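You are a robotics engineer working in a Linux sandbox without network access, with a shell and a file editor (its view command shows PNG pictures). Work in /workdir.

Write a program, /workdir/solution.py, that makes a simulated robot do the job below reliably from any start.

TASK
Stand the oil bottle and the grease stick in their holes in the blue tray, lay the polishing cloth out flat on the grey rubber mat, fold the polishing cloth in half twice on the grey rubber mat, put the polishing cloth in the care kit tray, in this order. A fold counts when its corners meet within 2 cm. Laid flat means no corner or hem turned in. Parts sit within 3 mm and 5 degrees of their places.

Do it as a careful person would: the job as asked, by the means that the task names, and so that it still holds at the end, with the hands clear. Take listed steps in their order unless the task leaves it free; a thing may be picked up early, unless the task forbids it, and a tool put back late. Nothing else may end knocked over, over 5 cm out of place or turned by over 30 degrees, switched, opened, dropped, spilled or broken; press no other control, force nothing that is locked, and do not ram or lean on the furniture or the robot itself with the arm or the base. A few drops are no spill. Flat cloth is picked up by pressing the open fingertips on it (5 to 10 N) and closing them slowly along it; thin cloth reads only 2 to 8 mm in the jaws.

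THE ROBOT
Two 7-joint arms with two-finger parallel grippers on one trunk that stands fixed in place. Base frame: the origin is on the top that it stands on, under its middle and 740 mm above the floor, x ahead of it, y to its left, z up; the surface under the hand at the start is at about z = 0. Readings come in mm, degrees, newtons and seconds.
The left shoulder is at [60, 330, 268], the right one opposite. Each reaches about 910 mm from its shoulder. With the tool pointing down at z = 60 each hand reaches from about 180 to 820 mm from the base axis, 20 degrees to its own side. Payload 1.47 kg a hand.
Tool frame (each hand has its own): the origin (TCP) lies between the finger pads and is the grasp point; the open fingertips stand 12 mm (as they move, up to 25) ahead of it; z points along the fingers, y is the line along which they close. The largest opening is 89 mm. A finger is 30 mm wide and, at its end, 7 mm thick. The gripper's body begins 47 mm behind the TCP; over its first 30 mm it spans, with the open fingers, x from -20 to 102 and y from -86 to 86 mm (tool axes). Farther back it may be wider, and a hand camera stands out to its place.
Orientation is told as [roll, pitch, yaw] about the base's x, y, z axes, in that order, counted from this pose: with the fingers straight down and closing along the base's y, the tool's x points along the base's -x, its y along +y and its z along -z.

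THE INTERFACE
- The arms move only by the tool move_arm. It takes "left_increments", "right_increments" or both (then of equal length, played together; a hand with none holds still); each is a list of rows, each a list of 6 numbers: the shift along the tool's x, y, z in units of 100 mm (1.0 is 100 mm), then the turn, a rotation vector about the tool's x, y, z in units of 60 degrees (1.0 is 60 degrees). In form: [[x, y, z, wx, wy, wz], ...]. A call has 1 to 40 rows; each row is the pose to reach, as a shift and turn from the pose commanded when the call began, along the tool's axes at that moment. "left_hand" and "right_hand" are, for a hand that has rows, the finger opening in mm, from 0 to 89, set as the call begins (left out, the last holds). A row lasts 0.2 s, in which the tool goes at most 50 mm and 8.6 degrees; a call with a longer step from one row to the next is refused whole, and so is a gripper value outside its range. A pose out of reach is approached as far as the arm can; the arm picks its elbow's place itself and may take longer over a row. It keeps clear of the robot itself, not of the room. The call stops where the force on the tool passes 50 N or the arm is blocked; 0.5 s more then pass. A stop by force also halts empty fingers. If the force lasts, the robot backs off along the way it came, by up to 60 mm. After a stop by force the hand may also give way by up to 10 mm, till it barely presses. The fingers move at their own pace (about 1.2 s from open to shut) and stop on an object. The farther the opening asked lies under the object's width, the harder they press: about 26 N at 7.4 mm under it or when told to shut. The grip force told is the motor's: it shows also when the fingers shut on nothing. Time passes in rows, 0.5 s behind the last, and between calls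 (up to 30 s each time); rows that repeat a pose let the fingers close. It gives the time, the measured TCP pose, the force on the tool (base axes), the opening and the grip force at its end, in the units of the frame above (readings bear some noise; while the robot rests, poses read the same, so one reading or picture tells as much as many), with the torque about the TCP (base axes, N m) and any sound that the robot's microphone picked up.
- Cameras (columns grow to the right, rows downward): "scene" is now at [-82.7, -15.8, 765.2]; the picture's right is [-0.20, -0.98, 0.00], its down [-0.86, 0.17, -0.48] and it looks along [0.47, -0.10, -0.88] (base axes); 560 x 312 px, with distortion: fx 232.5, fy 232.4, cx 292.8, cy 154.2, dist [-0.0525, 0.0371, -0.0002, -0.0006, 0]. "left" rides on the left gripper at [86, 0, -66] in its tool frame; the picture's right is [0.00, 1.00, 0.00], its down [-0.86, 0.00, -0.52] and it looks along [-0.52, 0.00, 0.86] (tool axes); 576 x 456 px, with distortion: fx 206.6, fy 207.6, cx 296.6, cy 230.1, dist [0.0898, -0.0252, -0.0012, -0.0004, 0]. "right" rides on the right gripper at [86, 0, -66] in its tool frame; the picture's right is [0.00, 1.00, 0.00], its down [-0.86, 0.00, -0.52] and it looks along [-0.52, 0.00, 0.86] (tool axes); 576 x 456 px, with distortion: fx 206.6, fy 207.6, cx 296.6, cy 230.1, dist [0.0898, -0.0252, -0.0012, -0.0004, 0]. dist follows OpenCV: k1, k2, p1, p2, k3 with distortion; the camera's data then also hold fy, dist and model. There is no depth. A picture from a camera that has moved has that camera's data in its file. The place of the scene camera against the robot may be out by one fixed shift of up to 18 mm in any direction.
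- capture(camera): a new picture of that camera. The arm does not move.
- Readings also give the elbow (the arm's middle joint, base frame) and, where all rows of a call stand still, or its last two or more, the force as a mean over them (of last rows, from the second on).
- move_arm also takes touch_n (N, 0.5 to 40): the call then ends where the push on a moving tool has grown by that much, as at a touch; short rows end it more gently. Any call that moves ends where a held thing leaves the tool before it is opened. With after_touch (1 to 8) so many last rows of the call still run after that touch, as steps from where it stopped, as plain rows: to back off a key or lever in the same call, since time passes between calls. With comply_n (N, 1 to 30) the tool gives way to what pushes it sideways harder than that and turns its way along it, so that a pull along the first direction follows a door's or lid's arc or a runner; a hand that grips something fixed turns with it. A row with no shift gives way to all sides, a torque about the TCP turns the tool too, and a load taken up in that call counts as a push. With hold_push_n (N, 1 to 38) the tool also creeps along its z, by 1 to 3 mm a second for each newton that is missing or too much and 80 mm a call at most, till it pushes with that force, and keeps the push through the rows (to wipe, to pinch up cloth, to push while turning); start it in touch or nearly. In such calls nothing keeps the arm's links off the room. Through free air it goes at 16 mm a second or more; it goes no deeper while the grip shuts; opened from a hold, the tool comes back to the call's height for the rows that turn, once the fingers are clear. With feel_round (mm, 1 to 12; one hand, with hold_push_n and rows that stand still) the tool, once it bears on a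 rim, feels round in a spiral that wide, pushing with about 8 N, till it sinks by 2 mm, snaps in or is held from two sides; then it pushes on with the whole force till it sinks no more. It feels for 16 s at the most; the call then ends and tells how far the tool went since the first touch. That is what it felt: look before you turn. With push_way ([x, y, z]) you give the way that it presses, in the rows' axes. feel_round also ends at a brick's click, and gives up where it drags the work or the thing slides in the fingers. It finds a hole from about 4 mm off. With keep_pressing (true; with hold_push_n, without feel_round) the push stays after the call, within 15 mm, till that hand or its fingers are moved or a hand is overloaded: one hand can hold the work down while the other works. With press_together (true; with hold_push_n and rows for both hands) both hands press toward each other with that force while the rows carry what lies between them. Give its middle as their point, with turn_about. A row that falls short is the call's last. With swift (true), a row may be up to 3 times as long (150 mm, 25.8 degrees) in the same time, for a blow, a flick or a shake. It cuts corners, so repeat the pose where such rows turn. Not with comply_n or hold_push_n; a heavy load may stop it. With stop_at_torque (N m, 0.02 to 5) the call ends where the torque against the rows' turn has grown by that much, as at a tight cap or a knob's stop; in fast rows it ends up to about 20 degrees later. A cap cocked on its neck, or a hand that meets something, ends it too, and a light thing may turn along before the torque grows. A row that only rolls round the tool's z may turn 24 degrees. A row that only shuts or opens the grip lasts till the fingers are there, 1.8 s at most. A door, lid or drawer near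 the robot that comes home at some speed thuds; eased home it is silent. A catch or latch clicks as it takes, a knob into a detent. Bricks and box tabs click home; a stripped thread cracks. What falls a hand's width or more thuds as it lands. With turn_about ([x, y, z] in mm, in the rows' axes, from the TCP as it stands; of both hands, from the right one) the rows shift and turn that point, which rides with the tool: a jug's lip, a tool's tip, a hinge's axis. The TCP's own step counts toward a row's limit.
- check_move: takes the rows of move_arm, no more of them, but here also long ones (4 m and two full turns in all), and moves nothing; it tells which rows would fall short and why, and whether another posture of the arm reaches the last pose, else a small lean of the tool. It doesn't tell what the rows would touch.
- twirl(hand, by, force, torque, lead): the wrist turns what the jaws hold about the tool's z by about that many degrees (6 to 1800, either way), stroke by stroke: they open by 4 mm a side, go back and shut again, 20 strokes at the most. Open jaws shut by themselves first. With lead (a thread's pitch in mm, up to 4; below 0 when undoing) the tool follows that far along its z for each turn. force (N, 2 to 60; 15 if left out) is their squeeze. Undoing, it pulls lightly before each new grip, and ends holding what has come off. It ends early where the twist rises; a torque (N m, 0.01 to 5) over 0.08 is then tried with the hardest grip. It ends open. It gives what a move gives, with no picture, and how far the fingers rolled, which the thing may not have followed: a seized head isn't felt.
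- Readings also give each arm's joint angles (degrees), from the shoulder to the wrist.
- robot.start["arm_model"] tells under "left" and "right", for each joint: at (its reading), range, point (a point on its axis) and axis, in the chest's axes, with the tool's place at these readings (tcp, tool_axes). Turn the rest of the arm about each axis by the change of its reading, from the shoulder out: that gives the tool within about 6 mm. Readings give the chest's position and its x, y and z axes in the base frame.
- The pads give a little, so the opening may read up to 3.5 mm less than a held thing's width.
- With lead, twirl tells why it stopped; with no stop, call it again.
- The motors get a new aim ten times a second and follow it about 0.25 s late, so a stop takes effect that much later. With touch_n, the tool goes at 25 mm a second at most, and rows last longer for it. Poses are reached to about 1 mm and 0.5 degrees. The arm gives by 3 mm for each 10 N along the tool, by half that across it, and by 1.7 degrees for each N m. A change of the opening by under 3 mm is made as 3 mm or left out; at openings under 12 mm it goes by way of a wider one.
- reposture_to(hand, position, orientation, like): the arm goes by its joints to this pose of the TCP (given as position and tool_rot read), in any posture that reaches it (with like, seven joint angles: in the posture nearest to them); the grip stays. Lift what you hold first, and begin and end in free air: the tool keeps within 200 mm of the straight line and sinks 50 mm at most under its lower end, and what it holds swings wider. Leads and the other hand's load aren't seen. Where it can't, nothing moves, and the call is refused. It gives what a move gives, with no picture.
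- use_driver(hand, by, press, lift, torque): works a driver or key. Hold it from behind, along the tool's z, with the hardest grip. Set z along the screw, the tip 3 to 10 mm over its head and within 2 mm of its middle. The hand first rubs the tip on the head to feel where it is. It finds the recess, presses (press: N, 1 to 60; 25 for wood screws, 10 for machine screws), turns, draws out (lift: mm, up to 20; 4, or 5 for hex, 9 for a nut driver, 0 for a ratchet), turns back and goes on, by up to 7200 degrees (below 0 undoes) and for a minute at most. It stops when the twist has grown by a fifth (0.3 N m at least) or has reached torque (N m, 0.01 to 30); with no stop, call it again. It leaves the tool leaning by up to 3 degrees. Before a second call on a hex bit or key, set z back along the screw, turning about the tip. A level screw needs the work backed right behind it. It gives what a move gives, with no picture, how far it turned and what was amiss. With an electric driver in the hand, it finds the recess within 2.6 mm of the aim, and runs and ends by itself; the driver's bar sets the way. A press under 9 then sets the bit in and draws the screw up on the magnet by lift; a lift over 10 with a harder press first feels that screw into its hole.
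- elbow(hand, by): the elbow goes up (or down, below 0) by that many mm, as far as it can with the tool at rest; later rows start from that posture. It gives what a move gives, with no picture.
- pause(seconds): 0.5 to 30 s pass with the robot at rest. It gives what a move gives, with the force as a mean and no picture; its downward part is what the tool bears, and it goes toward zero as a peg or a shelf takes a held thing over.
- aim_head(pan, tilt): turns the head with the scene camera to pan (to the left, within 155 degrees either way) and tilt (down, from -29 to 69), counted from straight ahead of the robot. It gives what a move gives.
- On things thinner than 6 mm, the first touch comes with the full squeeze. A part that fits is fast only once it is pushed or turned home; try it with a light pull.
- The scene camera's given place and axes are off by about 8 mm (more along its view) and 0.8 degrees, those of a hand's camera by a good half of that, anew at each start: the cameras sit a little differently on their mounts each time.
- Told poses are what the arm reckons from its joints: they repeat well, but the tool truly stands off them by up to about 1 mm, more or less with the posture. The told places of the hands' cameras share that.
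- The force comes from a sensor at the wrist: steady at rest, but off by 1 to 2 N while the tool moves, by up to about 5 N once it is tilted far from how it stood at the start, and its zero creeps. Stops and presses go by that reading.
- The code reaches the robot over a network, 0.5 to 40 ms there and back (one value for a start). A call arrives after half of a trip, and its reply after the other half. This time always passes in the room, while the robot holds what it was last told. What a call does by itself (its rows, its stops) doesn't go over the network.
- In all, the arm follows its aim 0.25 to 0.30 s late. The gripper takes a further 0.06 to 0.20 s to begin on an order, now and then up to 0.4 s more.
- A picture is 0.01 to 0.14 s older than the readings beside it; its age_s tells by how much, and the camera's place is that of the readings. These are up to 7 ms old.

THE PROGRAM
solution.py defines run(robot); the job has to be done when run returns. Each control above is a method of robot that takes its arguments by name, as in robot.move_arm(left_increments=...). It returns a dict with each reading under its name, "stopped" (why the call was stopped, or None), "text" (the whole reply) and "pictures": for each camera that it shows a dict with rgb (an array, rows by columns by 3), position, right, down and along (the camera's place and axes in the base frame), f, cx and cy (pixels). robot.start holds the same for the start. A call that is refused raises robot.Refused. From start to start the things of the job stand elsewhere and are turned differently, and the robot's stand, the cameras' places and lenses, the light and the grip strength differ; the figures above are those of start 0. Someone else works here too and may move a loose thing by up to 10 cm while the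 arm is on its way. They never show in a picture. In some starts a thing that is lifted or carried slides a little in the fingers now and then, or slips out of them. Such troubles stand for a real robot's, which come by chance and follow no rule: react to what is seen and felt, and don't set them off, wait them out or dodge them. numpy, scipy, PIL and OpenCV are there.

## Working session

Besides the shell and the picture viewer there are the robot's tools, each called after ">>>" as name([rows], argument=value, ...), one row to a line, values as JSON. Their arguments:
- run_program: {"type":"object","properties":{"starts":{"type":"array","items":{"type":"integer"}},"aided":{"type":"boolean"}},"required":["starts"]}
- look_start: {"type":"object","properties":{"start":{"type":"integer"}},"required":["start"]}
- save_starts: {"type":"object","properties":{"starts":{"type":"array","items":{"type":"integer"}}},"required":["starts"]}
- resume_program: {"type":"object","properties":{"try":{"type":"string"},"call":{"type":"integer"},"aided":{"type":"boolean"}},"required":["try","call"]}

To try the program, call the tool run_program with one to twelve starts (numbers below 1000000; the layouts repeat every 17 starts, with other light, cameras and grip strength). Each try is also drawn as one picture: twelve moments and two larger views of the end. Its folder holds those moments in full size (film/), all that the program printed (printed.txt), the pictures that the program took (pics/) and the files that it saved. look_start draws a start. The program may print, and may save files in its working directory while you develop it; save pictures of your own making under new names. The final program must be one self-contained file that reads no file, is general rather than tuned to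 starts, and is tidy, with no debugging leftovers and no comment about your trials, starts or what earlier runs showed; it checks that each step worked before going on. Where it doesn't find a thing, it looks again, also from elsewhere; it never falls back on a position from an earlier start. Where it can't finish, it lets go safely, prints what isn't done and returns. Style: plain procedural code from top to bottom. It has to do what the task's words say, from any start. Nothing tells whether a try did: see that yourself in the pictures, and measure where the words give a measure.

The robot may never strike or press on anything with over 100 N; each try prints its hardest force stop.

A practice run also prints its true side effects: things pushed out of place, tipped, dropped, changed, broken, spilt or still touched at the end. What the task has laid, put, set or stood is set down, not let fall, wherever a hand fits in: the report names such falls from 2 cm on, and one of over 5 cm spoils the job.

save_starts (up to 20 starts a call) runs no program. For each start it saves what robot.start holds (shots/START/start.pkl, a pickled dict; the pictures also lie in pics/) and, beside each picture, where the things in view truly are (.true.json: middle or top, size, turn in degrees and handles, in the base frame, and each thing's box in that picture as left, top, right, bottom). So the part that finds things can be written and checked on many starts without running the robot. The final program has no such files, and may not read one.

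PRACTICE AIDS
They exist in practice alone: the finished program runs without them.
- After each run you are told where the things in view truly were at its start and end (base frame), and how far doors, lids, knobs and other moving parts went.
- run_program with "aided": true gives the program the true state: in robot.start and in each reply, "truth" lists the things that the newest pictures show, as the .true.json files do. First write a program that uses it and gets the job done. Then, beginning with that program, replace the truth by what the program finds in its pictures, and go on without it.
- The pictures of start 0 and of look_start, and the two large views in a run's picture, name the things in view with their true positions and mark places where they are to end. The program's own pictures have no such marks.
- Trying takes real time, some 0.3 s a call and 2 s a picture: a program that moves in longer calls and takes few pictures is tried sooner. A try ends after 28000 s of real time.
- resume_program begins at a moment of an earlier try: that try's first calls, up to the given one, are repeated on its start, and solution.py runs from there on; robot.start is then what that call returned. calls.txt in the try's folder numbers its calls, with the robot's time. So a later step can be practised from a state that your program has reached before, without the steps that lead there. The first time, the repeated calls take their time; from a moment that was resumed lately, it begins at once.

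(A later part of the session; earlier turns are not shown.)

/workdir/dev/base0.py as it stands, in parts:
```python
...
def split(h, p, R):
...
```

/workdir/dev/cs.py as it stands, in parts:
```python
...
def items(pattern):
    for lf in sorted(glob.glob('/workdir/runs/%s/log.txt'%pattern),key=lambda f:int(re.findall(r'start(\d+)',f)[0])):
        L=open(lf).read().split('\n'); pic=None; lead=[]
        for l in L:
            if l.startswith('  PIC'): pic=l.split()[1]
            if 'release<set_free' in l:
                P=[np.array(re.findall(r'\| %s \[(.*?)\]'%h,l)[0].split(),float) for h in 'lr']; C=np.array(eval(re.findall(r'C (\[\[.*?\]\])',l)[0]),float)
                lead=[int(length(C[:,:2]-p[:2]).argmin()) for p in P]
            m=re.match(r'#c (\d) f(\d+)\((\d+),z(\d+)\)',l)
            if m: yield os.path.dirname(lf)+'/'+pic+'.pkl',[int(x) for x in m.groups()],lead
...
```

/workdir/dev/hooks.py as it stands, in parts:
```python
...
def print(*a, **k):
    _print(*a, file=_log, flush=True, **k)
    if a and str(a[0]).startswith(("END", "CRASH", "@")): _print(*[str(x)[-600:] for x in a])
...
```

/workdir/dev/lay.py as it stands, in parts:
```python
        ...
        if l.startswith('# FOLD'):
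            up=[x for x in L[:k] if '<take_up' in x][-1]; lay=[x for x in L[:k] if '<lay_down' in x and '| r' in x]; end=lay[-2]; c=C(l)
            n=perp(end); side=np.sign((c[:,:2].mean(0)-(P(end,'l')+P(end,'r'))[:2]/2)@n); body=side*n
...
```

View /workdir/tmp/a.png

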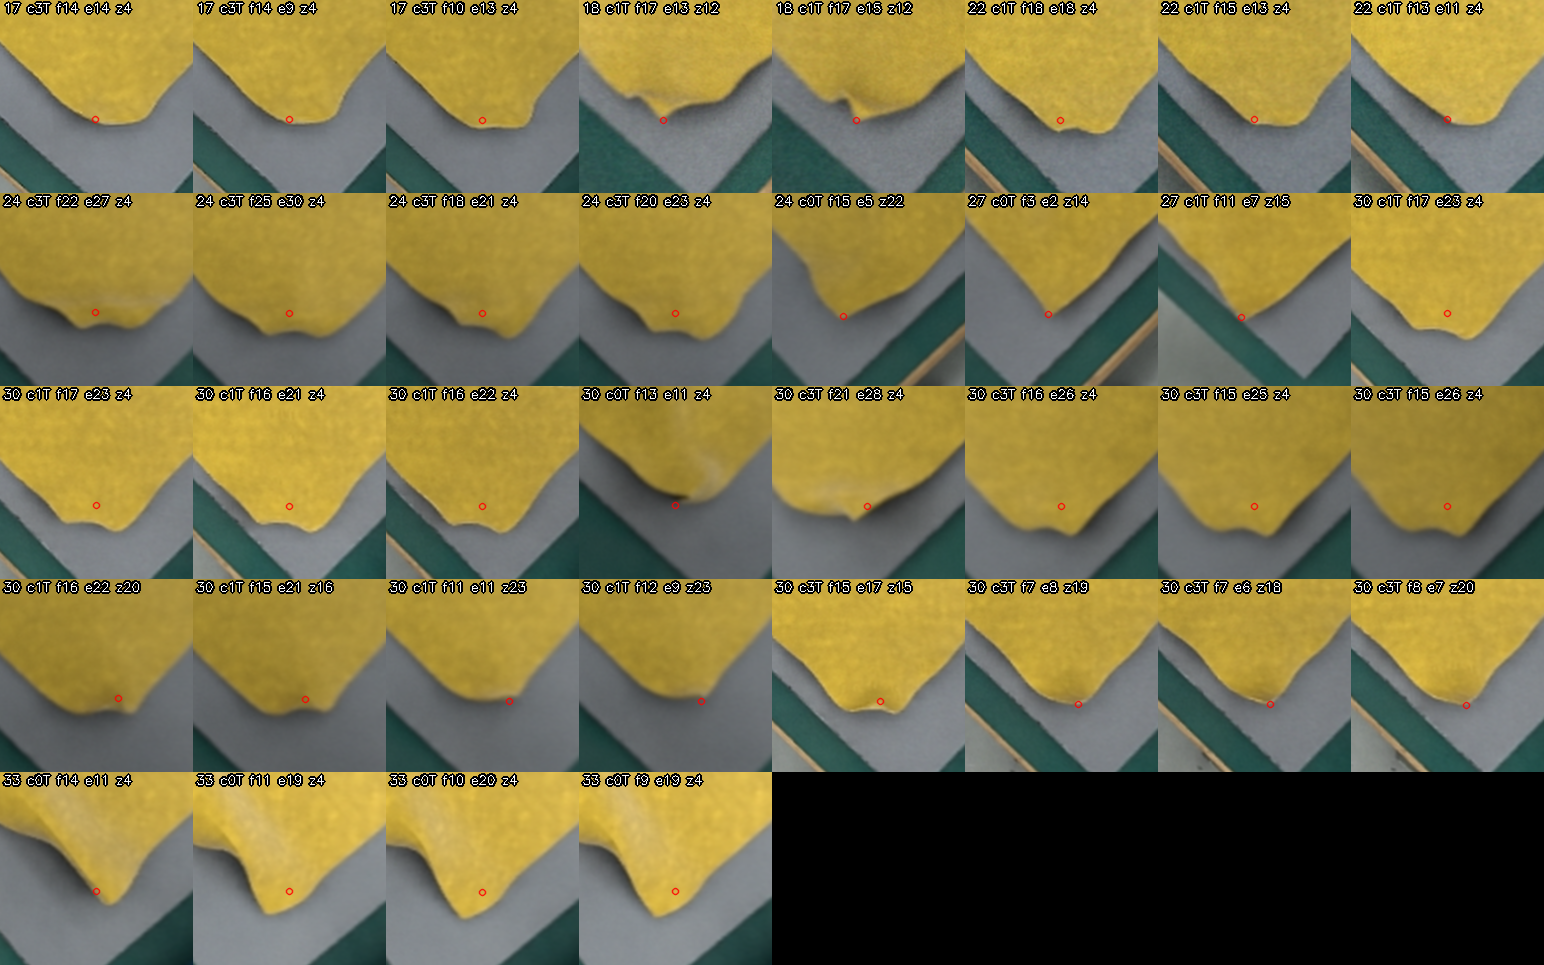

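```bash
cd /workdir; diff old/src_084/p0_head.py src/p0_head.py; diff old/src_084/p3_cloth.py src/p3_cloth.py | head -150; grep -m3 "set_free" runs/086_start17/log.txt | cut -c1-200
```

```text
42a43
> WIPE = [(depth, 20) for depth in (72, 67, 62)]
49,50c50,51
< LAYS = [[(lead, 322), (lead - 50, 283), (20, 50), (0, 24)] for lead in (370, 342, 300)]
< FOLD_LAY = [(235, 175), (190, 150), (150, 118), (45, 45), (0, 24)]
---
> LAYS = [[(lead, 322), (lead - 8, 304), (lead / 2 + 80, 284), (20, 50), (0, 24)] for lead in (370, 342, 310)]
> FOLD_LAYS = [[(lead, 170), (lead - 15, 150), (0.72 * lead, 130), (0.47 * lead, 94), (45, 43), (0, 24)] for lead in (320, 290, 260, 230)]
65c65
< def press_and_slide(grips, stances, above, stack=0):
---
> def press_and_slide(grips, stances, above, stacks):
67c67
<     move({hand: [jaws_pose(hand, grip, *stances[0], ground_height(grip[0] + stances[0][0] * grip[1]) + above + rise, stack)
---
>     move({hand: [jaws_pose(hand, grip, *stances[0], ground_height(grip[0] + stances[0][0] * grip[1]) + above + rise, stacks[hand])
71c71
<         work_pressed({hand: [jaws_pose(hand, grip, *stance, 0, stack) for stance in (before, (before + after) / 2, after)]
---
>         work_pressed({hand: [jaws_pose(hand, grip, *stance, 0, stacks[hand]) for stance in (before, (before + after) / 2, after)]
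78c78,83
<     move({hand: [shifted(hand, 14 * UP)] for hand in hands}, rest=1)
---
>     lifted = {hand: [shifted(hand, 14 * UP)] for hand in hands}
>     try:
>         move(lifted, rest=1)
>     except RuntimeError:
>         check_hold()
>         move(lifted, step=5, rest=1)
101,102c106,108
<     grips = {hand: on_one_level(picture_of[hand], grip) for hand, grip in grips.items()}
<     press_and_slide(grips, stances, above, stack)
---
>     level = {hand: on_one_level(picture_of[hand], grip) for hand, grip in grips.items()}
>     # A grip that has moved far inward has both of its fingers on the cloth.
>     press_and_slide(level, stances, above, {hand: stack * (length(level[hand][0] - grips[hand][0]) < 13) for hand in grips})
120c126
<     press_and_slide(grips, stroke, 10)
---
>     press_and_slide(grips, stroke, 10, dict.fromkeys(grips, 0))
238c244
<     """Take the cloth by its edge, best a hand's width along a hem from a flat corner. Gives the hand that has it."""
---
>     """Take the cloth by its edge, best a hand's width along a hem from a flat corner."""
258d263
<     return hand
262c267
<     """Take only the top layer of folded cloth, off its middle. Gives the hand that has it."""
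---
>     """Take only the top layer of folded cloth, off its middle."""
271d275
<     return hand
291c295
<     """Look at the cloth about a place, and take the tip that scores best among those clear of the other hand."""
---
>     """Look at the cloth about a place and take the tip that scores best. The other hand lets go if it is in the way."""
294d297
<     tips = [tip for tip in tips if length(tip["place"] + 30 * tip["inward"] - fingertips(OTHER[hand])[:2]) > APART - 25]
296,297c299,303
<         raise RuntimeError("no free corner of the cloth was seen")
<     best = max(tips, key=lambda tip: score(tip["place"]) - min(tip["fault"], 30))
---
>         raise RuntimeError("no corner of the cloth was seen")
>     free = [tip for tip in tips if length(tip["place"] + 30 * tip["inward"] - fingertips(OTHER[hand])[:2]) > APART - 25]
>     if not free:
>         release([OTHER[hand]], 50)
>     best = max(free or tips, key=lambda tip: score(tip["place"]) - min(tip["fault"], 30))
323c329
<         plans.append((hem_cost(middles[::3], facing, 290) + abs(shift) / 6 - lay[0][0] / 4, middles, facing))
---
>         plans.append((hem_cost(middles[::4], facing, 290) + abs(shift) / 3 - lay[0][0] / 4, middles, facing))
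338c344,347
<     older = pinch_top(outline) if folded else pinch_edge(picture, outline)
---
>     if folded:
>         pinch_top(outline)
>     else:
>         pinch_edge(picture, outline)
340,344c349,357
<     tail = drag_out(older)
<     pinch_tip(OTHER[older], tail, lambda tip: length(tip - fingertips(older)[:2]))
<     lift_hem(np.zeros(2), 30)
<     width = stretch()
<     for _ in range(3):
---
>     for _ in range(6):
>         if len(G["holding"]) == 1:
>             older, = G["holding"]
>             tail, held = drag_out(older), fingertips(older)[:2]
>             pinch_tip(OTHER[older], tail, lambda tip: length(tip - held))
>             if older in G["holding"]:
>                 lift_hem(np.zeros(2), 30)
>                 width = stretch()
>             continue
346c359
<         kept = fingertips(OTHER[older])[:2]
---
>         held = fingertips(OTHER[older])[:2]
348,355c361
<         inward = pinch_tip(older, end + 170 * body, lambda tip: (tip - end) @ body - max(270 - length(tip - kept), 0))
<         facing = hem_between(*map(fingertips, HANDS))[1]
<         side = np.sign(inward @ way(facing))
<         lift_hem(side * way(facing), 30)
<         width = stretch()
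<         if 240 < width < 320:
<             square_hands(side, width)
<             return lay_flat(side, stretch())
---
>         inward = pinch_tip(older, end + 170 * body, lambda tip: (tip - end) @ body - max(270 - length(tip - held), 0))
357,358c363,371
<     trail_out(width)
<     release(HANDS, 50)
---
>         if older in G["holding"]:
>             ahead = way(hem_between(*map(fingertips, HANDS))[1])
>             side = np.sign(inward @ ahead)
>             lift_hem(side * ahead, 30)
>             width = stretch()
>             if 240 < width < 320:
>                 square_hands(side, width)
>                 return lay_flat(side, stretch())
>     raise RuntimeError("no two neighbouring corners were found")
372c385
<             cost, grips = plan_hem(ends, 45, middles[::3], facing)
---
>             cost, grips = plan_hem(ends, 45, middles[::4], facing)
409c422,423
<     for _ in range(8):
---
>     relays = 0
>     for _ in range(10):
417c431,432
<         plan = area(outline) > 0.6 * CLOTH ** 2 and plan_relay(picture, outline)
---
>         plan = relays < 3 and area(outline) > 0.6 * CLOTH ** 2 and plan_relay(picture, outline)
>         relays = relays + 1 if plan else 0
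```

```bash
cd /workdir; grep -n "lay_flat" runs/086_start17/log.txt | cut -c1-330 | head -8; cat > dev/fl.py <<'E'
# fl.py globs -> per lay: state of the lower corners while hanging, and after the lay
import re,sys,glob,numpy as np
def nums(s): return np.array([float(x) for x in re.findall(r'-?\d+\.?\d*(?:e[-+]\d+)?',s)])
def C(l): return nums(re.findall(r'C (\[\[.*?\]\])',l)[0]).reshape(4,3)
def P(l,h): return nums(re.findall(r'\| %s \[(.*?)\]'%h,l)[0])
def unit(v): return v/np.linalg.norm(v)
for r in sys.argv[1:]:
  for f in sorted(glob.glob('/workdir/runs/%s/log.txt'%r),key=lambda f:int(re.findall(r'start(\d+)',f)[0])):
    L=open(f).read().split('\n'); name=f.split('/')[-2].replace('_start',':'); last=0
    for k,l in enumerate(L):
        if l.startswith('>> lay_flat'):
            seg=[x for x in L[last:k] if 'carry_hem<lay_flat' in x]; last=k
            after=[x for x in L[k-12:k] if ' C [' in x][-1]
            hang=[x for x in seg if P(x,'l')[2]>300][-1]; end=seg[-1]
            mid=lambda x:(P(x,'l')+P(x,'r'))/2
            body=unit((mid(hang)-mid(end))[:2]); t=np.array([-body[1],body[0]])
            c=C(hang); low=np.argsort(c[:,2])[:2]; low=low[np.argsort(c[low,:2]@t)]; up=np.argsort(c[:,2])[2:]; up=up[np.argsort(c[up,:2]@t)]
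            a=C(after); e=C(end)
            kind=[x for x in L[k:k+4] if x.startswith('# ')]
            print(name,kind[0][2] if kind else '?','side%+d'%np.sign(body[0]),'lead%3.0f'%np.linalg.norm((mid(hang)-mid(end))[:2]),'hang',' '.join('(%3.0f %4.0f z%2.0f)'%((c[j,:2]-mid(hang)[:2])@body,(c[j,:2]-mid(hang)[:2])@t,c[j,2]) for j in low),
              'trail',' '.join('(%3.0f %4.0f z%2.0f)'%((a[j,:2]-mid(end)[:2])@body,(a[j,:2]-mid(end)[:2])@t,a[j,2]) for j in low),
              'lead',' '.join('(%3.0f %4.0f z%2.0f)'%((a[j,:2]-mid(end)[:2])@body,(a[j,:2]-mid(end)[:2])@t,a[j,2]) for j in up),after.split('open')[1][:5])
E
python3 dev/fl.py '084_start*' '086_start*'
```

```text
245:>> lay_flat (-1.00, 240.85) -> None (cpu 0.1, real 694)
294:>> lay_flat (-1, 297.48) -> None (cpu 0.1, real 813)Traceback (most recent call last):
  File "/workdir/dev/fl.py", line 14, in <module>
    hang=[x for x in seg if P(x,'l')[2]>300][-1]; end=seg[-1]
         ~~~~~~~~~~~~~~~~~~~~~~~~~~~~~~~~~~~^^^^
IndexError: list index out of range
```

```bash
cd /workdir; sed -n 278,295p runs/086_start17/log.txt | sed -E 's/ +/ /g' | cut -c1-250
```

```text
 423.9 move_arm<carry_hem | l [224. -53. 350.] [ 0 0 180] F[0 0 0] g2.4/5 | r [ 434.1 -263.9 350. ] [ 0 0 -90] F[-1 0 0] g2.4/5 C [[238,-53,340],[202,-25,42],[418,-273,14],[435,-261,326]] top 345 open 0.15
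 428.3 move_arm<carry_hem | l [484.5 209.5 52.4] [ 0 0 180] F[ 1 -1 0] g2.4/5 | r [695. -4.8 52.9] [ 4 2 -90] F[-1 0 1] g2.4/5 C [[499,210,43],[251,31,3],[466,-218,4],[697,-1,30]] top 48 open 0.98
 430.3 move_arm<release | l [484.2 209.7 52.3] [ 0 0 180] F[0 0 0] g44.9/0 | r [694.4 -5. 51.9] [ 4 2 -90] F[-1 0 0] g44.4/0 C [[503,243,16],[251,31,3],[466,-218,4],[709,4,4]] top 16 open 1.00
 431.1 move_arm<travel | l [484. 209.2 80.4] [ 0 0 180] F[0 0 0] g44.9/0 
 432.1 move_arm<travel | r [693.9 -5.5 80.9] [ 4 2 -90] F[-1 0 0] g44.4/0 
 433.5 move_arm<travel | l [485. 206.5 82.5] [ 0 0 180] F[0 0 0] g39.6/0 | r [693.8 -10.7 80.5] [ 0 16 -90] F[-1 0 0] g39.6/0 
 435.4 move_arm<smooth | l [483.4 205.8 37.2] [ 0 0 180] F[0 0 0] g39.6/0 | r [692.9 -10.9 36.7] [ 0 16 -90] F[-1 0 0] g39.6/0 C [[503,243,16],[251,31,3],[466,-218,4],[709,4,4]] top 16 open 1.00
 437.1 move_arm<press_on | l [484.2 205.4 29. ] [ 0 0 180] F[-4 0 9] g40.5/1 | r [693.7 -9.1 31.4] [ 0 16 -90] F[-3 -3 9] g40.5/2 C [[501,247,4],[251,31,3],[466,-218,4],[709,4,4]] top 13 open 1.00
 438.1 move_arm<press_on | l [484.2 205.3 29. ] [ 0 0 180] F[-3 0 9] g40.5/1 | r [694.1 -8.7 31.1] [ -1 16 -90] F[-4 -4 9] g40.7/3 C [[501,247,4],[251,31,3],[466,-218,4],[709,4,4]] top 13 open 1.00
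 439.1 move_arm<press_on | l [484.2 205.1 29. ] [ 0 0 -180] F[-3 1 9] g40.0/1 | r [693.7 -8.8 31.2] [ -1 16 -90] F[-2 -3 8] g40.5/1 C [[501,247,4],[251,31,3],[466,-218,4],[709,4,4]] top 13 open 1.00
 440.1 move_arm<press_on | l [484.2 205.2 28.9] [ 0 0 180] F[-5 0 11] g40.5/1 | r [694.1 -8.8 30.9] [ -1 16 -90] F[-3 -3 8] g40.5/2 C [[501,247,4],[251,31,3],[466,-218,4],[709,4,4]] top 13 open 1.00
 441.7 move_arm<smooth | l [485.1 209.5 27.1] [ 0 0 180] F[-1 -2 7] g51.7/1 | r [698.6 -7.1 28.2] [ -2 16 -90] F[-5 -4 9] g53.2/2 C [[502,250,4],[251,31,3],[466,-218,4],[709,4,4]] top 13 open 1.00
 443.6 move_arm<smooth | l [485. 215.5 24.8] [ 0 0 180] F[-1 -2 7] g64.5/1 | r [706.5 -6.1 26.2] [ -2 16 -90] F[1 0 5] g61.6/0 C [[501,256,3],[253,31,3],[472,-216,4],[709,4,4]] top 16 open 1.00
 444.7 move_arm<smooth | l [485.1 220.7 21.6] [ 1 0 180] F[ 0 -2 7] g74.8/3 | r [709.2 -5.4 21.7] [ -2 16 -90] F[-5 -2 8] g75.9/5 C [[502,256,9],[253,31,3],[472,-216,4],[709,4,4]] top 14 open 1.00
 445.8 move_arm<smooth | l [483.2 222.3 78.4] [ 0 0 180] F[0 0 0] g73.7/0 | r [709.1 -5. 75.8] [ -2 16 -90] F[-1 0 1] g73.7/0 C [[502,256,9],[253,31,3],[472,-216,4],[709,4,4]] top 14 open 1.00
>> smooth ({left: ([484.6 250.1], [-0. -1.], 179.80), right: ([737.1 -4.2], [-1. 0.], -90.15)}) -> None (cpu 0.1, real 813)
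>> lay_flat (-1, 297.48) -> None (cpu 0.1, real 813)
# relaid t446 C [[502,256,9],[253,31,3],[472,-216,4],[709,4,4]] top 14 open 1.00
```

```bash
cd /workdir; sed -i "s/seg=\[x for x in L\[last:k\] if 'carry_hem<lay_flat' in x\]/seg=[x for x in L[last:k] if '<carry_hem' in x]/" dev/fl.py; python3 dev/fl.py '084_start*' '086_start*' | sed -E 's/ +/ /g; s/\( /(/g'
```

```text
084:1 s side-1 lead369 hang (-9 -86 z46) (92 198 z124) trail (287 -89 z 7) (220 232 z 1) lead (-34 -160 z 8) (-26 126 z 6) 0.91
084:1 r side+1 lead366 hang (-6 -143 z45) (53 146 z40) trail (264 -165 z 4) (303 139 z 8) lead (-1 -118 z 4) (-30 160 z 4) 0.92
084:1 s side-1 lead371 hang (50 -177 z34) (-11 136 z28) trail (313 -166 z 9) (296 155 z 6) lead (-22 -167 z 4) (-34 166 z 5) 1.00
084:1 s side-1 lead370 hang (-5 -132 z38) (-4 179 z110) trail (310 -129 z 8) (226 157 z 4) lead (-13 -142 z 4) (4 167 z 4) 0.81
084:1 s side-1 lead370 hang (55 -159 z21) (-4 146 z66) trail (306 -161 z 4) (233 128 z26) lead (-26 -143 z10) (-44 79 z11) 0.79
084:3 s side-1 lead293 hang (-6 -168 z23) (-11 157 z23) trail (305 -156 z 4) (283 167 z11) lead (-28 -166 z 9) (-50 159 z 4) 0.95
084:3 r side-1 lead294 hang (-1 -214 z43) (-33 115 z 4) trail (290 -194 z 1) (259 120 z 4) lead (-39 -173 z11) (-32 152 z 7) 0.95
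084:3 r side-1 lead295 hang (-16 -200 z39) (3 128 z18) trail (259 -185 z 4) (301 141 z 4) lead (-33 -169 z10) (-32 156 z 8) 0.95
084:3 r side-1 lead294 hang (30 -202 z41) (5 129 z13) trail (290 -189 z 2) (298 142 z 4) lead (-41 -167 z11) (-35 161 z 9) 0.99
084:3 r side-1 lead293 hang (14 -193 z38) (9 142 z20) trail (269 -180 z 4) (282 144 z 4) lead (-40 -168 z10) (-35 166 z 6) 0.97
084:3 r side-1 lead293 hang (-26 -208 z49) (5 123 z12) trail (285 -198 z 1) (300 135 z 4) lead (-41 -174 z14) (-34 152 z 7) 0.99
084:3 r side-1 lead293 hang (1 -196 z37) (16 139 z16) trail (275 -175 z 4) (285 154 z 4) lead (-30 -162 z 9) (-45 161 z 4) 0.94
084:3 r side-1 lead294 hang (-15 -169 z28) (6 167 z36) trail (283 -162 z 4) (270 169 z 4) lead (-23 -165 z 8) (-44 164 z 4) 0.94
084:3 r side-1 lead294 hang (31 -188 z39) (-6 142 z27) trail (265 -174 z 4) (273 151 z 4) lead (-31 -163 z10) (-36 166 z 4) 0.93
084:4 s side-1 lead370 hang (60 -168 z44) (-11 136 z41) trail (291 -180 z 7) (275 134 z 4) lead (-22 -129 z 4) (-33 99 z 5) 0.83
084:4 r side+1 lead363 hang (3 -103 z 9) (-8 216 z62) trail (315 -139 z 7) (304 195 z 4) lead (-12 -142 z18) (-9 158 z 4) 0.97
084:4 r side+1 lead362 hang (12 -180 z36) (-14 136 z39) trail (313 -163 z 4) (300 172 z 4) lead (-21 -172 z 4) (-35 161 z 7) 1.00
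084:5 s side-1 lead370 hang (-1 -143 z17) (-5 -4 z69) trail (304 -148 z 4) (250 -17 z14) lead (-34 -147 z 5) (-27 124 z10) 0.74
084:5 r side-1 lead369 hang (51 -195 z29) (3 127 z 4) trail (313 -166 z 4) (292 164 z12) lead (-26 -168 z 4) (-35 159 z 9) 1.00
084:5 s side-1 lead369 hang (24 -128 z190) (-30 102 z141) trail (144 -114 z11) (140 106 z20) lead (50 -191 z 7) (-14 137 z 4) 0.42
084:6 s side-1 lead371 hang (-14 -161 z11) (-44 154 z16) trail (292 -164 z 4) (286 169 z 4) lead (-39 -129 z 4) (-8 166 z17) 0.92
084:6 r side+1 lead363 hang (-9 -158 z33) (21 158 z25) trail (308 -172 z 4) (312 155 z15) lead (-27 -171 z 4) (-13 155 z 4) 0.99
084:8 r side+1 lead363 hang (15 -152 z48) (9 174 z47) trail (307 -162 z 4) (311 164 z 7) lead (-29 -167 z 4) (-23 168 z 4) 0.98
084:9 s side-1 lead370 hang (-14 -148 z13) (28 167 z54) trail (304 -167 z 4) (293 167 z 9) lead (-32 -147 z13) (0 180 z 4) 0.95
084:9 r side+1 lead362 hang (13 -137 z34) (3 188 z49) trail (314 -153 z 9) (306 173 z 4) lead (-23 -165 z 4) (-25 164 z10) 1.00
084:9 r side+1 lead364 hang (17 -156 z35) (4 168 z47) trail (310 -157 z 4) (290 173 z 9) lead (-23 -164 z 9) (-38 165 z 4) 0.98
084:11 s side-1 lead371 hang (39 -161 z27) (42 155 z43) trail (306 -147 z 8) (283 181 z 4) lead (-32 -153 z 4) (-39 177 z 4) 0.98
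084:12 s side-1 lead371 hang (-6 -163 z36) (94 105 z40) trail (287 -144 z 4) (281 189 z 4) lead (-47 -139 z 4) (-4 114 z 5) 0.96
084:12 r side+1 lead363 hang (43 -170 z17) (-8 149 z34) trail (323 -161 z 4) (295 161 z20) lead (-9 -180 z 9) (-33 151 z 4) 0.99
084:13 s side-1 lead369 hang (-22 109 z216) (-7 132 z230) trail (73 111 z 4) (63 127 z15) lead (-43 -177 z 4) (76 -152 z 6) 0.35
084:13 s side-1 lead368 hang (-14 -173 z38) (10 141 z39) trail (305 -173 z 4) (306 150 z15) lead (-25 -163 z 9) (-25 169 z 4) 0.99
084:13 r side-1 lead370 hang (21 -160 z31) (24 161 z39) trail (298 -176 z 4) (301 150 z14) lead (-32 -169 z10) (-30 166 z 4) 1.00
084:13 s side-1 lead371 hang (40 -140 z65) (-55 153 z296) trail (270 -115 z 7) (2 179 z 4) lead (-7 -138 z 4) (-53 -111 z 4) 0.50
084:14 s side-1 lead371 hang (54 -107 z184) (-22 151 z315) trail (151 -85 z10) (-34 143 z 4) lead (-18 -135 z 4) (-34 175 z17) 0.45
084:14 s side-1 lead371 hang (-18 -177 z43) (-24 120 z47) trail (296 -165 z 4) (246 149 z16) lead (-39 -157 z10) (-31 162 z10) 0.88
084:14 r side+1 lead363 hang (8 -112 z50) (-0 207 z65) trail (285 -130 z16) (297 186 z 4) lead (-27 -167 z 4) (-37 164 z10) 0.98
084:15 s side-1 lead369 hang (-14 -176 z78) (45 90 z44) trail (279 -151 z 4) (259 179 z10) lead (-14 -122 z 4) (-69 152 z17) 0.94
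084:15 s side-1 lead371 hang (8 -140 z18) (18 25 z33) trail (295 -154 z12) (283 10 z 6) lead (-35 -141 z 4) (-26 98 z16) 0.78
084:15 r side-1 lead370 hang (8 -167 z30) (4 160 z35) trail (314 -154 z 6) (291 178 z 4) lead (-22 -165 z10) (-43 163 z 4) 1.00
086:17 s side-1 lead370 hang (-11 20 z71) (76 117 z49) trail (266 1 z 9) (295 153 z 4) lead (-32 -98 z12) (-34 129 z 8) 0.76
086:17 r side-1 lead369 hang (-5 -184 z42) (18 144 z14) trail (289 -188 z 3) (308 142 z 4) lead (-47 -171 z 9) (-15 154 z 4) 1.00
086:18 s side-1 lead370 hang (-5 21 z69) (11 142 z 9) trail (248 19 z 8) (302 148 z 5) lead (-21 -124 z11) (-36 146 z 5) 0.74
086:18 r side+1 lead365 hang (23 -173 z45) (10 153 z20) trail (288 -180 z12) (317 146 z 7) lead (-38 -169 z 7) (-12 155 z 4) 0.99
086:19 s side-1 lead370 hang (7 -104 z 8) (27 76 z69) trail (311 -120 z 4) (264 77 z 5) lead (-24 -150 z 4) (-39 185 z 4) 0.90
086:19 r side-1 lead370 hang (60 -186 z31) (-5 139 z13) trail (313 -167 z 4) (298 168 z 4) lead (-27 -170 z 4) (-35 160 z 4) 1.00
086:20 s side-1 lead304 hang (-12 -171 z35) (2 156 z38) trail (271 -165 z 4) (273 147 z 4) lead (-27 -159 z 9) (-27 171 z 4) 0.97
086:20 r side-1 lead303 hang (24 -188 z36) (-10 137 z17) trail (289 -190 z 1) (300 144 z 4) lead (-43 -166 z10) (-30 164 z 4) 0.99
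086:20 r side-1 lead303 hang (12 -166 z38) (-3 164 z43) trail (253 -161 z 4) (254 158 z 4) lead (-36 -164 z11) (-40 168 z 4) 0.95
086:20 r side-1 lead303 hang (-13 -163 z30) (-7 165 z47) trail (285 -163 z 4) (267 160 z 4) lead (-31 -161 z10) (-39 170 z 4) 0.98
086:20 s side-1 lead302 hang (21 -33 z42) (11 154 z34) trail (264 -44 z 6) (286 147 z15) lead (-34 -138 z 4) (-43 146 z 8) 0.75
086:20 s side-1 lead304 hang (-7 -182 z35) (2 129 z10) trail (285 -177 z 4) (302 134 z11) lead (-40 -152 z 4) (-22 171 z 4) 0.94
086:20 r side-1 lead304 hang (-6 -167 z41) (1 152 z47) trail (280 -164 z 4) (247 150 z 4) lead (-18 -154 z 4) (-48 159 z 6) 0.90
086:22 s side-1 lead371 hang (10 -151 z39) (-0 6 z81) trail (303 -146 z 7) (242 -1 z13) lead (-34 -157 z 4) (-18 136 z25) 0.76
086:22 r side-1 lead370 hang (16 -173 z40) (-9 148 z33) trail (303 -159 z 4) (295 166 z 4) lead (-20 -154 z 4) (-36 169 z 4) 0.99
086:24 s side-1 lead369 hang (-80 -77 z97) (-3 139 z321) trail (115 -79 z 7) (-35 125 z 4) lead (-30 -172 z19) (-47 145 z 4) 0.55
086:24 s side+1 lead363 hang (43 -194 z33) (-9 131 z 5) trail (315 -179 z 9) (315 154 z 4) lead (4 -158 z 4) (-18 155 z 8) 0.99
086:24 r side-1 lead369 hang (53 -185 z37) (33 132 z16) trail (314 -163 z 7) (293 166 z 4) lead (-19 -165 z 4) (-29 156 z22) 0.98
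086:27 s side-1 lead370 hang (51 -148 z46) (72 132 z24) trail (280 -158 z14) (309 100 z14) lead (-38 -146 z12) (-26 120 z 7) 0.88
086:27 r side+1 lead363 hang (17 -135 z44) (8 180 z84) trail (280 -141 z18) (230 176 z13) lead (14 -161 z 8) (-3 171 z11) 0.83
086:27 r side+1 lead364 hang (69 -155 z67) (23 159 z81) trail (277 -164 z16) (244 154 z12) lead (8 -162 z 9) (-1 163 z15) 0.85
086:27 r side+1 lead362 hang (22 -190 z119) (10 127 z91) trail (224 -198 z19) (233 121 z 9) lead (-6 -173 z16) (-7 154 z12) 0.77
086:27 r side+1 lead363 hang (56 -133 z28) (2 174 z49) trail (298 -140 z17) (257 179 z22) lead (34 -162 z10) (-1 166 z13) 0.88
086:27 r side-1 lead370 hang (46 -183 z43) (22 144 z27) trail (299 -181 z 4) (304 154 z10) lead (-31 -168 z12) (-31 159 z14) 0.99
086:28 s side-1 lead371 hang (61 -151 z33) (22 21 z45) trail (309 -161 z 4) (290 28 z 5) lead (-19 -139 z 4) (25 113 z42) 0.78
086:28 r side+1 lead363 hang (16 -107 z50) (38 214 z122) trail (262 -120 z 4) (220 206 z 4) lead (-11 -110 z21) (26 151 z 9) 0.79
086:28 r side+1 lead363 hang (18 -113 z64) (29 208 z121) trail (258 -129 z 4) (227 201 z 4) lead (-16 -99 z21) (60 141 z12) 0.79
086:28 r side+1 lead363 hang (-2 -87 z56) (1 231 z140) trail (255 -96 z 4) (177 224 z 4) lead (-15 -121 z27) (48 147 z 6) 0.76
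086:28 r side+1 lead363 hang (1 -94 z62) (-5 209 z143) trail (250 -102 z 4) (180 207 z 6) lead (-30 -122 z20) (49 137 z 8) 0.79
086:28 r side+1 lead362 hang (-8 -81 z56) (-19 221 z147) trail (249 -88 z 4) (179 210 z 4) lead (-21 -110 z19) (52 145 z 6) 0.73
086:28 r side-1 lead371 hang (18 -136 z19) (4 175 z48) trail (277 -168 z 4) (280 166 z 4) lead (-36 -173 z 6) (-35 142 z 4) 0.96
086:30 s side-1 lead369 hang (37 -159 z16) (38 149 z36) trail (306 -160 z 4) (281 176 z 4) lead (-26 -158 z 4) (-4 164 z 4) 0.93
086:30 r side+1 lead362 hang (21 -148 z35) (1 180 z68) trail (310 -155 z 4) (257 169 z 4) lead (-11 -154 z 4) (-34 165 z 4) 0.93
086:30 r side-1 lead370 hang (73 -177 z43) (11 143 z33) trail (304 -176 z 4) (298 156 z 4) lead (-12 -157 z 4) (-36 159 z 4) 1.00
086:30 r side+1 lead362 hang (-9 -116 z13) (19 203 z41) trail (305 -155 z 4) (310 172 z 4) lead (-22 -147 z 4) (-16 147 z 4) 0.97
086:30 s side-1 lead369 hang (56 -179 z42) (58 115 z38) trail (297 -172 z 5) (279 139 z20) lead (-22 -151 z15) (-38 169 z 7) 0.97
086:31 s side-1 lead370 hang (42 -175 z40) (61 125 z54) trail (307 -172 z 4) (279 162 z 4) lead (-27 -154 z 4) (-36 151 z 4) 0.91
086:31 r side+1 lead363 hang (72 -152 z26) (-5 161 z36) trail (308 -161 z10) (291 170 z 4) lead (-28 -164 z 4) (-44 165 z 4) 0.99
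086:32 s side-1 lead370 hang (-24 -180 z36) (26 119 z15) trail (303 -163 z 4) (303 171 z 4) lead (-33 -148 z 4) (-23 173 z 4) 0.99
086:33 s side-1 lead370 hang (8 -222 z92) (-13 97 z 9) trail (231 -220 z 1) (298 110 z 4) lead (45 -151 z 6) (-32 153 z12) 0.87
086:33 r side+1 lead365 hang (10 -140 z32) (-11 188 z58) trail (309 -154 z 4) (273 175 z 4) lead (-28 -166 z 4) (-28 170 z 4) 0.99
```

```bash
cd /workdir; for s in 17 19 28 30 32; do echo -n "$s: "; grep -E ">> (stow_part|lay_flat|flatten|fold|stow_cloth) " runs/086_start$s/log.txt | sed -E 's/>> ([a-z_]+).*real ([0-9]+).*/\1@\2/' | tr '\n' ' '; grep -E "^# (shaken|FLAT s|STOWED)" runs/086_start$s/log.txt | grep -oE " t[0-9]+" | tr '\n' ' '; tail -1 runs/086_start$s/log.txt | grep -oE "real.*"; done; ls -ld --time-style=full-iso runs/086_start17 ; cat > dev/pm.py <<'E'
# pm.py globs -> every corner held in a flat lay: pinch mode and how it lay after release and smoothing
exec(open('/workdir/dev/fl.py').read().split('for r in sys.argv')[0])
def Rot(l,h): return nums(re.findall(r'\| %s \[.*?\] \[(.*?)\]'%h,l)[0])
rows=[]
for r in sys.argv[1:]:
  for f in sorted(glob.glob('/workdir/runs/%s/log.txt'%r),key=lambda f:int(re.findall(r'start(\d+)',f)[0])):
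    L=open(f).read().split('\n'); name=f.split('/')[-2].replace('_start',':'); last=0; count=[0]*4
    for k,l in enumerate(L):
        if '<take_up' in l and ' C [' in l:
            for h in 'lr':
                if '| %s ['%h in l:
                    d=np.linalg.norm(C(l)[:,:2]-P(l,h)[:2],axis=1)
                    if d.min()<45: count[d.argmin()]+=1
        if l.startswith('>> lay_flat'):
            seg=[x for x in L[last:k] if '<carry_hem' in x]; rel=[x for x in L[last:k] if '<release' in x][-1]; last=k
            after=[x for x in L[k-12:k] if ' C [' in x][-1]; hang=[x for x in seg if P(x,'l')[2]>300][-1]
            sm=[x for x in L[k-3:k] if x.startswith('>> smooth')][-1]; kind=[x for x in L[k:k+4] if x.startswith('# ')]
            for h,hh in (('l','left'),('r','right')):
                g=nums(re.findall(hh+r': \((.*?)\)',sm)[0]); edge,inw=g[:2],g[2:4]
                d=np.linalg.norm(C(hang)-(P(hang,h)-[0,0,25]),axis=1); j=d.argmin()
                if d[j]>45: continue
                o=lambda x:(C(x)[j,:2]-P(x,h)[:2])
                rows.append((C(hang)[j,2]-P(hang,h)[2]+25,np.linalg.norm(o(hang)),(C(rel)[j,:2]-edge)@inw,C(rel)[j,2],(C(after)[j,:2]-edge)@inw,C(after)[j,2],count[j],name,h,kind[0][2] if kind else '?'))
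for r in sorted(rows): print('up%3.0f off%2.0f rel %3.0f z%2.0f sm %3.0f z%2.0f n%d %s %s %s'%r,end=' | ' if sorted(rows).index(r)%3<2 else '\n')
E
python3 dev/pm.py '084_start*' '086_start*' | sed 's/08//g'
```

```text
17: stow_part@219 stow_part@311 lay_flat@694 lay_flat@813 flatten@955 fold@1062 fold@1514 stow_cloth@1629  t382  t549  t734 real 1631
19: stow_part@104 stow_part@173 lay_flat@536 lay_flat@664 flatten@713 fold@821 fold@1173 stow_cloth@1343  t265  t357  t537 real 1346
28: stow_part@105 stow_part@177 lay_flat@538 lay_flat@703 lay_flat@837 lay_flat@1137 lay_flat@1436 lay_flat@1580 lay_flat@1688  t270 real 2465
30: stow_part@111 stow_part@217 lay_flat@547 lay_flat@678 lay_flat@778 lay_flat@1012 lay_flat@1583 flatten@1738 fold@1871 fold@2251 stow_cloth@2418  t295  t730  t845  t1027 real 2421
32: stow_part@107 stow_part@180 lay_flat@683 flatten@755 fold@858 fold@1280 stow_cloth@1447  t299  t353  t523 real 1452
drwxr-xr-x 4 agent agent 4096 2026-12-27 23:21:16.380149881 +0000 runs/086_start17
up-22 off11 rel  28 z 4 sm  22 z 4 n1 4:15 l s | up-16 off12 rel  12 z 4 sm  -7 z 6 n2 6:28 l r | up-13 off 7 rel  17 z 4 sm   9 z 4 n2 6:24 l r
up -9 off26 rel  54 z14 sm  61 z 4 n1 4:14 r s | up -7 off 6 rel  21 z 4 sm   7 z 4 n1 4:1 l s | up -7 off 7 rel  18 z 4 sm  18 z 4 n1 6:28 l s
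up -5 off17 rel   8 z 4 sm -25 z 4 n1 6:19 r s | up -5 off 1 rel  23 z 4 sm  24 z 4 n2 4:1 l s | up -5 off 9 rel   4 z 8 sm  -4 z10 n3 4:3 l r
up -4 off 5 rel  10 z 9 sm   3 z 9 n7 4:3 l r | up -4 off 4 rel  32 z16 sm  15 z17 n1 4:15 r s | up -3 off 7 rel  11 z 6 sm  10 z 8 n1 6:17 r s
up -3 off 3 rel  24 z16 sm  28 z 4 n1 6:24 r s | up -2 off 4 rel  15 z24 sm  15 z17 n1 4:6 r s | up -1 off21 rel  41 z 8 sm  37 z 7 n1 6:27 r s
up -1 off13 rel  17 z 8 sm  13 z 7 n2 4:3 r r | up -1 off 4 rel  10 z 4 sm   6 z 4 n4 4:15 l s | up -0 off 2 rel   9 z 4 sm   0 z 4 n2 4:13 r r
up -0 off 3 rel  11 z 4 sm   0 z 4 n2 6:30 r r | up  0 off 1 rel  18 z29 sm  -5 z 4 n4 6:20 r r | up  0 off 2 rel  15 z 8 sm   8 z 4 n1 4:9 r r
up  0 off 1 rel  17 z 4 sm   5 z 4 n1 6:31 r r | up  0 off 1 rel  20 z30 sm  -3 z 4 n1 6:22 l s | up  0 off 2 rel  11 z10 sm   6 z 4 n3 6:19 r r
up  0 off 1 rel  16 z13 sm   7 z 4 n2 6:20 r r | up  0 off 2 rel  20 z 4 sm   7 z 4 n2 4:5 l r | up  0 off 3 rel   8 z 4 sm   1 z 4 n1 4:12 l s
up  0 off 1 rel  19 z 4 sm  13 z 4 n1 6:30 l s | up  0 off 4 rel  23 z 5 sm  25 z 4 n2 4:13 l s | up  0 off 1 rel  19 z28 sm  -2 z 4 n2 4:14 r r
up  0 off 2 rel  20 z33 sm  -4 z 4 n5 4:15 r r | up  0 off 4 rel  23 z 4 sm  24 z 4 n1 6:30 r r | up  0 off34 rel  57 z26 sm  56 z16 n1 4:15 r s
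up  1 off 1 rel  58 z40 sm  26 z 4 n1 6:30 r s | up  1 off 3 rel  12 z 6 sm   4 z 4 n1 4:13 r s | up  1 off 8 rel  27 z 4 sm  31 z 4 n2 6:24 r s
up  1 off 2 rel  23 z 4 sm  23 z 4 n3 6:30 r r | up  1 off 3 rel  18 z28 sm  -1 z 4 n2 6:22 r r | up  1 off 1 rel  24 z34 sm  11 z 4 n1 4:6 l s
up  1 off 3 rel  15 z14 sm  10 z12 n2 6:33 r s | up  1 off 3 rel  28 z 4 sm  28 z 4 n1 6:17 r r | up  1 off 4 rel  62 z28 sm  65 z42 n1 6:28 r s
up  1 off 2 rel  21 z 4 sm  20 z 4 n1 4:4 l s | up  1 off 0 rel  20 z32 sm  -5 z 4 n3 6:20 r r | up  1 off 1 rel  18 z30 sm  -2 z 4 n9 4:3 r r
up  1 off 4 rel  22 z18 sm  12 z 4 n1 4:9 r s | up  1 off 7 rel  21 z 4 sm  18 z 4 n2 6:30 l r | up  1 off12 rel  15 z 4 sm   1 z 4 n2 6:30 l r
up  2 off 0 rel  19 z28 sm  -3 z 4 n2 4:13 l s | up  2 off 1 rel  37 z49 sm   9 z 4 n1 6:31 r s | up  2 off 1 rel  21 z 4 sm   6 z 4 n1 4:11 l s
up  2 off 1 rel  16 z13 sm   7 z 4 n1 4:6 r r | up  2 off 1 rel  18 z 4 sm  12 z 4 n1 6:31 l s | up  2 off18 rel  16 z 4 sm  15 z 4 n3 6:28 r r
up  2 off11 rel  32 z31 sm  11 z 4 n4 4:1 r s | up  2 off 1 rel   7 z 9 sm  -8 z 6 n3 6:20 r r | up  3 off12 rel  11 z 4 sm  -2 z 4 n1 6:33 l r
up  4 off 1 rel  14 z 4 sm   2 z 4 n1 6:19 l r | up  4 off13 rel  53 z28 sm  43 z27 n5 6:28 r r | up  4 off14 rel  17 z11 sm  15 z 4 n3 6:20 l r
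up  4 off 4 rel  22 z 4 sm  30 z 4 n3 4:14 l s | up  4 off13 rel  27 z 4 sm  28 z 4 n2 4:6 l r | up  5 off 1 rel  16 z10 sm  -2 z10 n2 4:14 l s
up  5 off14 rel  17 z 4 sm   3 z 4 n2 6:20 l s | up  5 off15 rel  13 z 8 sm  -1 z 4 n2 4:9 l r | up  5 off12 rel  11 z 4 sm  -5 z 4 n2 4:1 l r
up  5 off11 rel  26 z 4 sm  27 z 4 n1 6:18 l r | up  6 off15 rel  11 z 4 sm   4 z 4 n2 4:12 l r | up  6 off 1 rel  12 z 4 sm   0 z 4 n1 6:32 l s
up  6 off10 rel  22 z 4 sm  28 z 4 n2 6:30 l r | up  6 off 1 rel  20 z37 sm  -0 z 4 n7 4:3 r r | up  8 off 2 rel  18 z11 sm   9 z 9 n1 4:13 l s
up  8 off 7 rel  18 z27 sm   7 z 9 n2 4:5 r r | up  8 off 2 rel  32 z28 sm  31 z 5 n1 4:4 r s | up  8 off 1 rel  19 z40 sm  -6 z 4 n8 4:3 r r
up  9 off 1 rel  37 z37 sm  23 z25 n1 6:22 r s | up  9 off 2 rel  11 z 4 sm   4 z 4 n1 4:4 r r | up  9 off 1 rel  36 z20 sm  36 z 8 n2 6:27 r r
up  9 off17 rel  21 z 4 sm   5 z 4 n2 4:8 l r | up 10 off 3 rel  27 z12 sm  29 z11 n1 6:18 l s | up 10 off 2 rel  20 z12 sm   8 z 9 n1 4:9 r r
up 10 off27 rel   8 z 7 sm  -1 z 9 n2 4:12 r r | up 10 off 3 rel  20 z12 sm   9 z10 n4 4:15 l r | up 10 off 2 rel  25 z 8 sm  26 z10 n1 4:5 r s
up 10 off 2 rel  14 z11 sm   4 z10 n2 4:13 l r | up 11 off23 rel  24 z 4 sm  17 z 4 n2 4:4 l r | up 11 off 9 rel  12 z11 sm   1 z10 n9 4:3 l r
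up 11 off13 rel  20 z36 sm   2 z 4 n1 6:20 l s | up 11 off 8 rel  15 z13 sm   6 z 8 n8 4:3 l r | up 11 off 9 rel  20 z38 sm  -5 z 4 n2 6:31 l r
up 11 off 9 rel  14 z12 sm   5 z 9 n1 4:3 l s | up 12 off 5 rel  18 z 9 sm  22 z 4 n2 6:22 l r | up 12 off 8 rel  13 z11 sm   4 z10 n4 6:20 l r
up 12 off 7 rel  21 z16 sm  11 z15 n3 6:30 l s | up 12 off 8 rel   5 z 9 sm  -9 z11 n2 4:3 l r | up 12 off 9 rel  10 z13 sm  -6 z10 n2 6:20 l r
up 13 off 5 rel  25 z18 sm  26 z18 n2 4:4 r r | up 13 off13 rel  49 z 8 sm  51 z10 n6 6:27 r r | up 13 off18 rel  56 z10 sm  47 z21 n3 6:28 r r
up 13 off 8 rel  16 z11 sm   4 z 9 n1 6:20 l s | up 14 off11 rel  12 z16 sm  -2 z 7 n2 6:18 r r | up 14 off 6 rel  13 z 4 sm   9 z 4 n2 6:19 l s
up 14 off 8 rel  13 z 5 sm  -5 z10 n3 4:14 l r | up 14 off 7 rel   3 z10 sm -11 z11 n4 4:3 l r | up 14 off 8 rel  10 z11 sm  -4 z11 n3 6:20 l r
up 14 off11 rel  18 z31 sm  -4 z 4 n1 4:3 r s | up 14 off31 rel  64 z 6 sm  64 z 6 n1 6:33 l s | up 14 off12 rel  18 z29 sm   9 z 7 n6 4:3 r r
up 14 off 7 rel   3 z12 sm -15 z14 n6 4:3 l r | up 14 off 7 rel  16 z14 sm   8 z10 n2 4:9 l r | up 14 off 8 rel  25 z19 sm  26 z 9 n3 6:27 r r
up 15 off24 rel  43 z21 sm  40 z19 n7 6:28 r r | up 15 off 7 rel   5 z10 sm  -9 z10 n5 4:3 l r | up 15 off14 rel   7 z16 sm  -6 z 9 n2 6:17 l r
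up 15 off15 rel  20 z12 sm  18 z 8 n2 6:24 l s | up 16 off 9 rel  38 z40 sm  19 z22 n1 6:24 r r | up 16 off 0 rel  13 z18 sm  -2 z19 n1 6:24 l s
up 16 off13 rel  41 z61 sm  40 z 4 n1 4:11 r s | up 17 off 7 rel  40 z19 sm  35 z12 n1 6:17 l s | up 17 off 9 rel  43 z51 sm   5 z 4 n2 6:20 r s
up 17 off13 rel  18 z30 sm   8 z 8 n3 4:3 r r | up 17 off 1 rel  20 z16 sm   7 z10 n3 4:1 l s | up 17 off 8 rel  19 z30 sm   3 z 5 n1 6:18 r s
up 17 off 5 rel  -1 z12 sm -10 z 8 n5 6:20 r s | up 17 off12 rel  18 z34 sm   1 z 9 n4 4:3 r r | up 18 off 5 rel  19 z15 sm  13 z13 n1 4:9 l s
up 18 off 7 rel  48 z50 sm  53 z 4 n1 6:32 r s | up 18 off15 rel  19 z35 sm  -4 z 6 n5 4:3 r r | up 18 off10 rel   5 z10 sm   1 z 5 n3 4:1 r s
up 18 off 2 rel  12 z21 sm   4 z14 n3 6:27 r r | up 19 off21 rel  40 z27 sm  23 z20 n6 6:28 r r | up 20 off 7 rel   8 z17 sm   1 z12 n2 6:27 l s
up 21 off 0 rel   9 z15 sm  -1 z12 n3 6:27 l r | up 22 off 7 rel  20 z30 sm   5 z 5 n1 4:5 l s | up 22 off 5 rel  53 z47 sm  55 z 5 n1 4:12 r s
up 23 off 7 rel   6 z13 sm   1 z 4 n3 6:33 r r | up 23 off10 rel  38 z 8 sm  40 z11 n5 4:1 r s | up 23 off 0 rel  22 z32 sm  -5 z 8 n1 4:1 l s
up 23 off10 rel  20 z34 sm   0 z 4 n2 4:8 r r | up 25 off28 rel  28 z16 sm  19 z11 n2 6:27 l r | up 25 off12 rel  20 z37 sm  -9 z 7 n4 6:30 r s
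up 25 off 0 rel  34 z25 sm  -2 z10 n3 4:14 r s | up 27 off13 rel  22 z29 sm   4 z16 n5 6:27 r r | up 27 off30 rel  24 z 8 sm  25 z13 n6 6:27 l r
up 28 off 7 rel  19 z31 sm   3 z 7 n3 4:4 l r | up 29 off 1 rel  20 z29 sm   2 z 4 n1 6:20 r s | up 33 off23 rel  39 z33 sm  20 z15 n3 6:27 l r
up 35 off17 rel  46 z39 sm  18 z12 n5 6:27 l r | up 39 off 9 rel  34 z49 sm  46 z21 n2 6:28 r r | 
```

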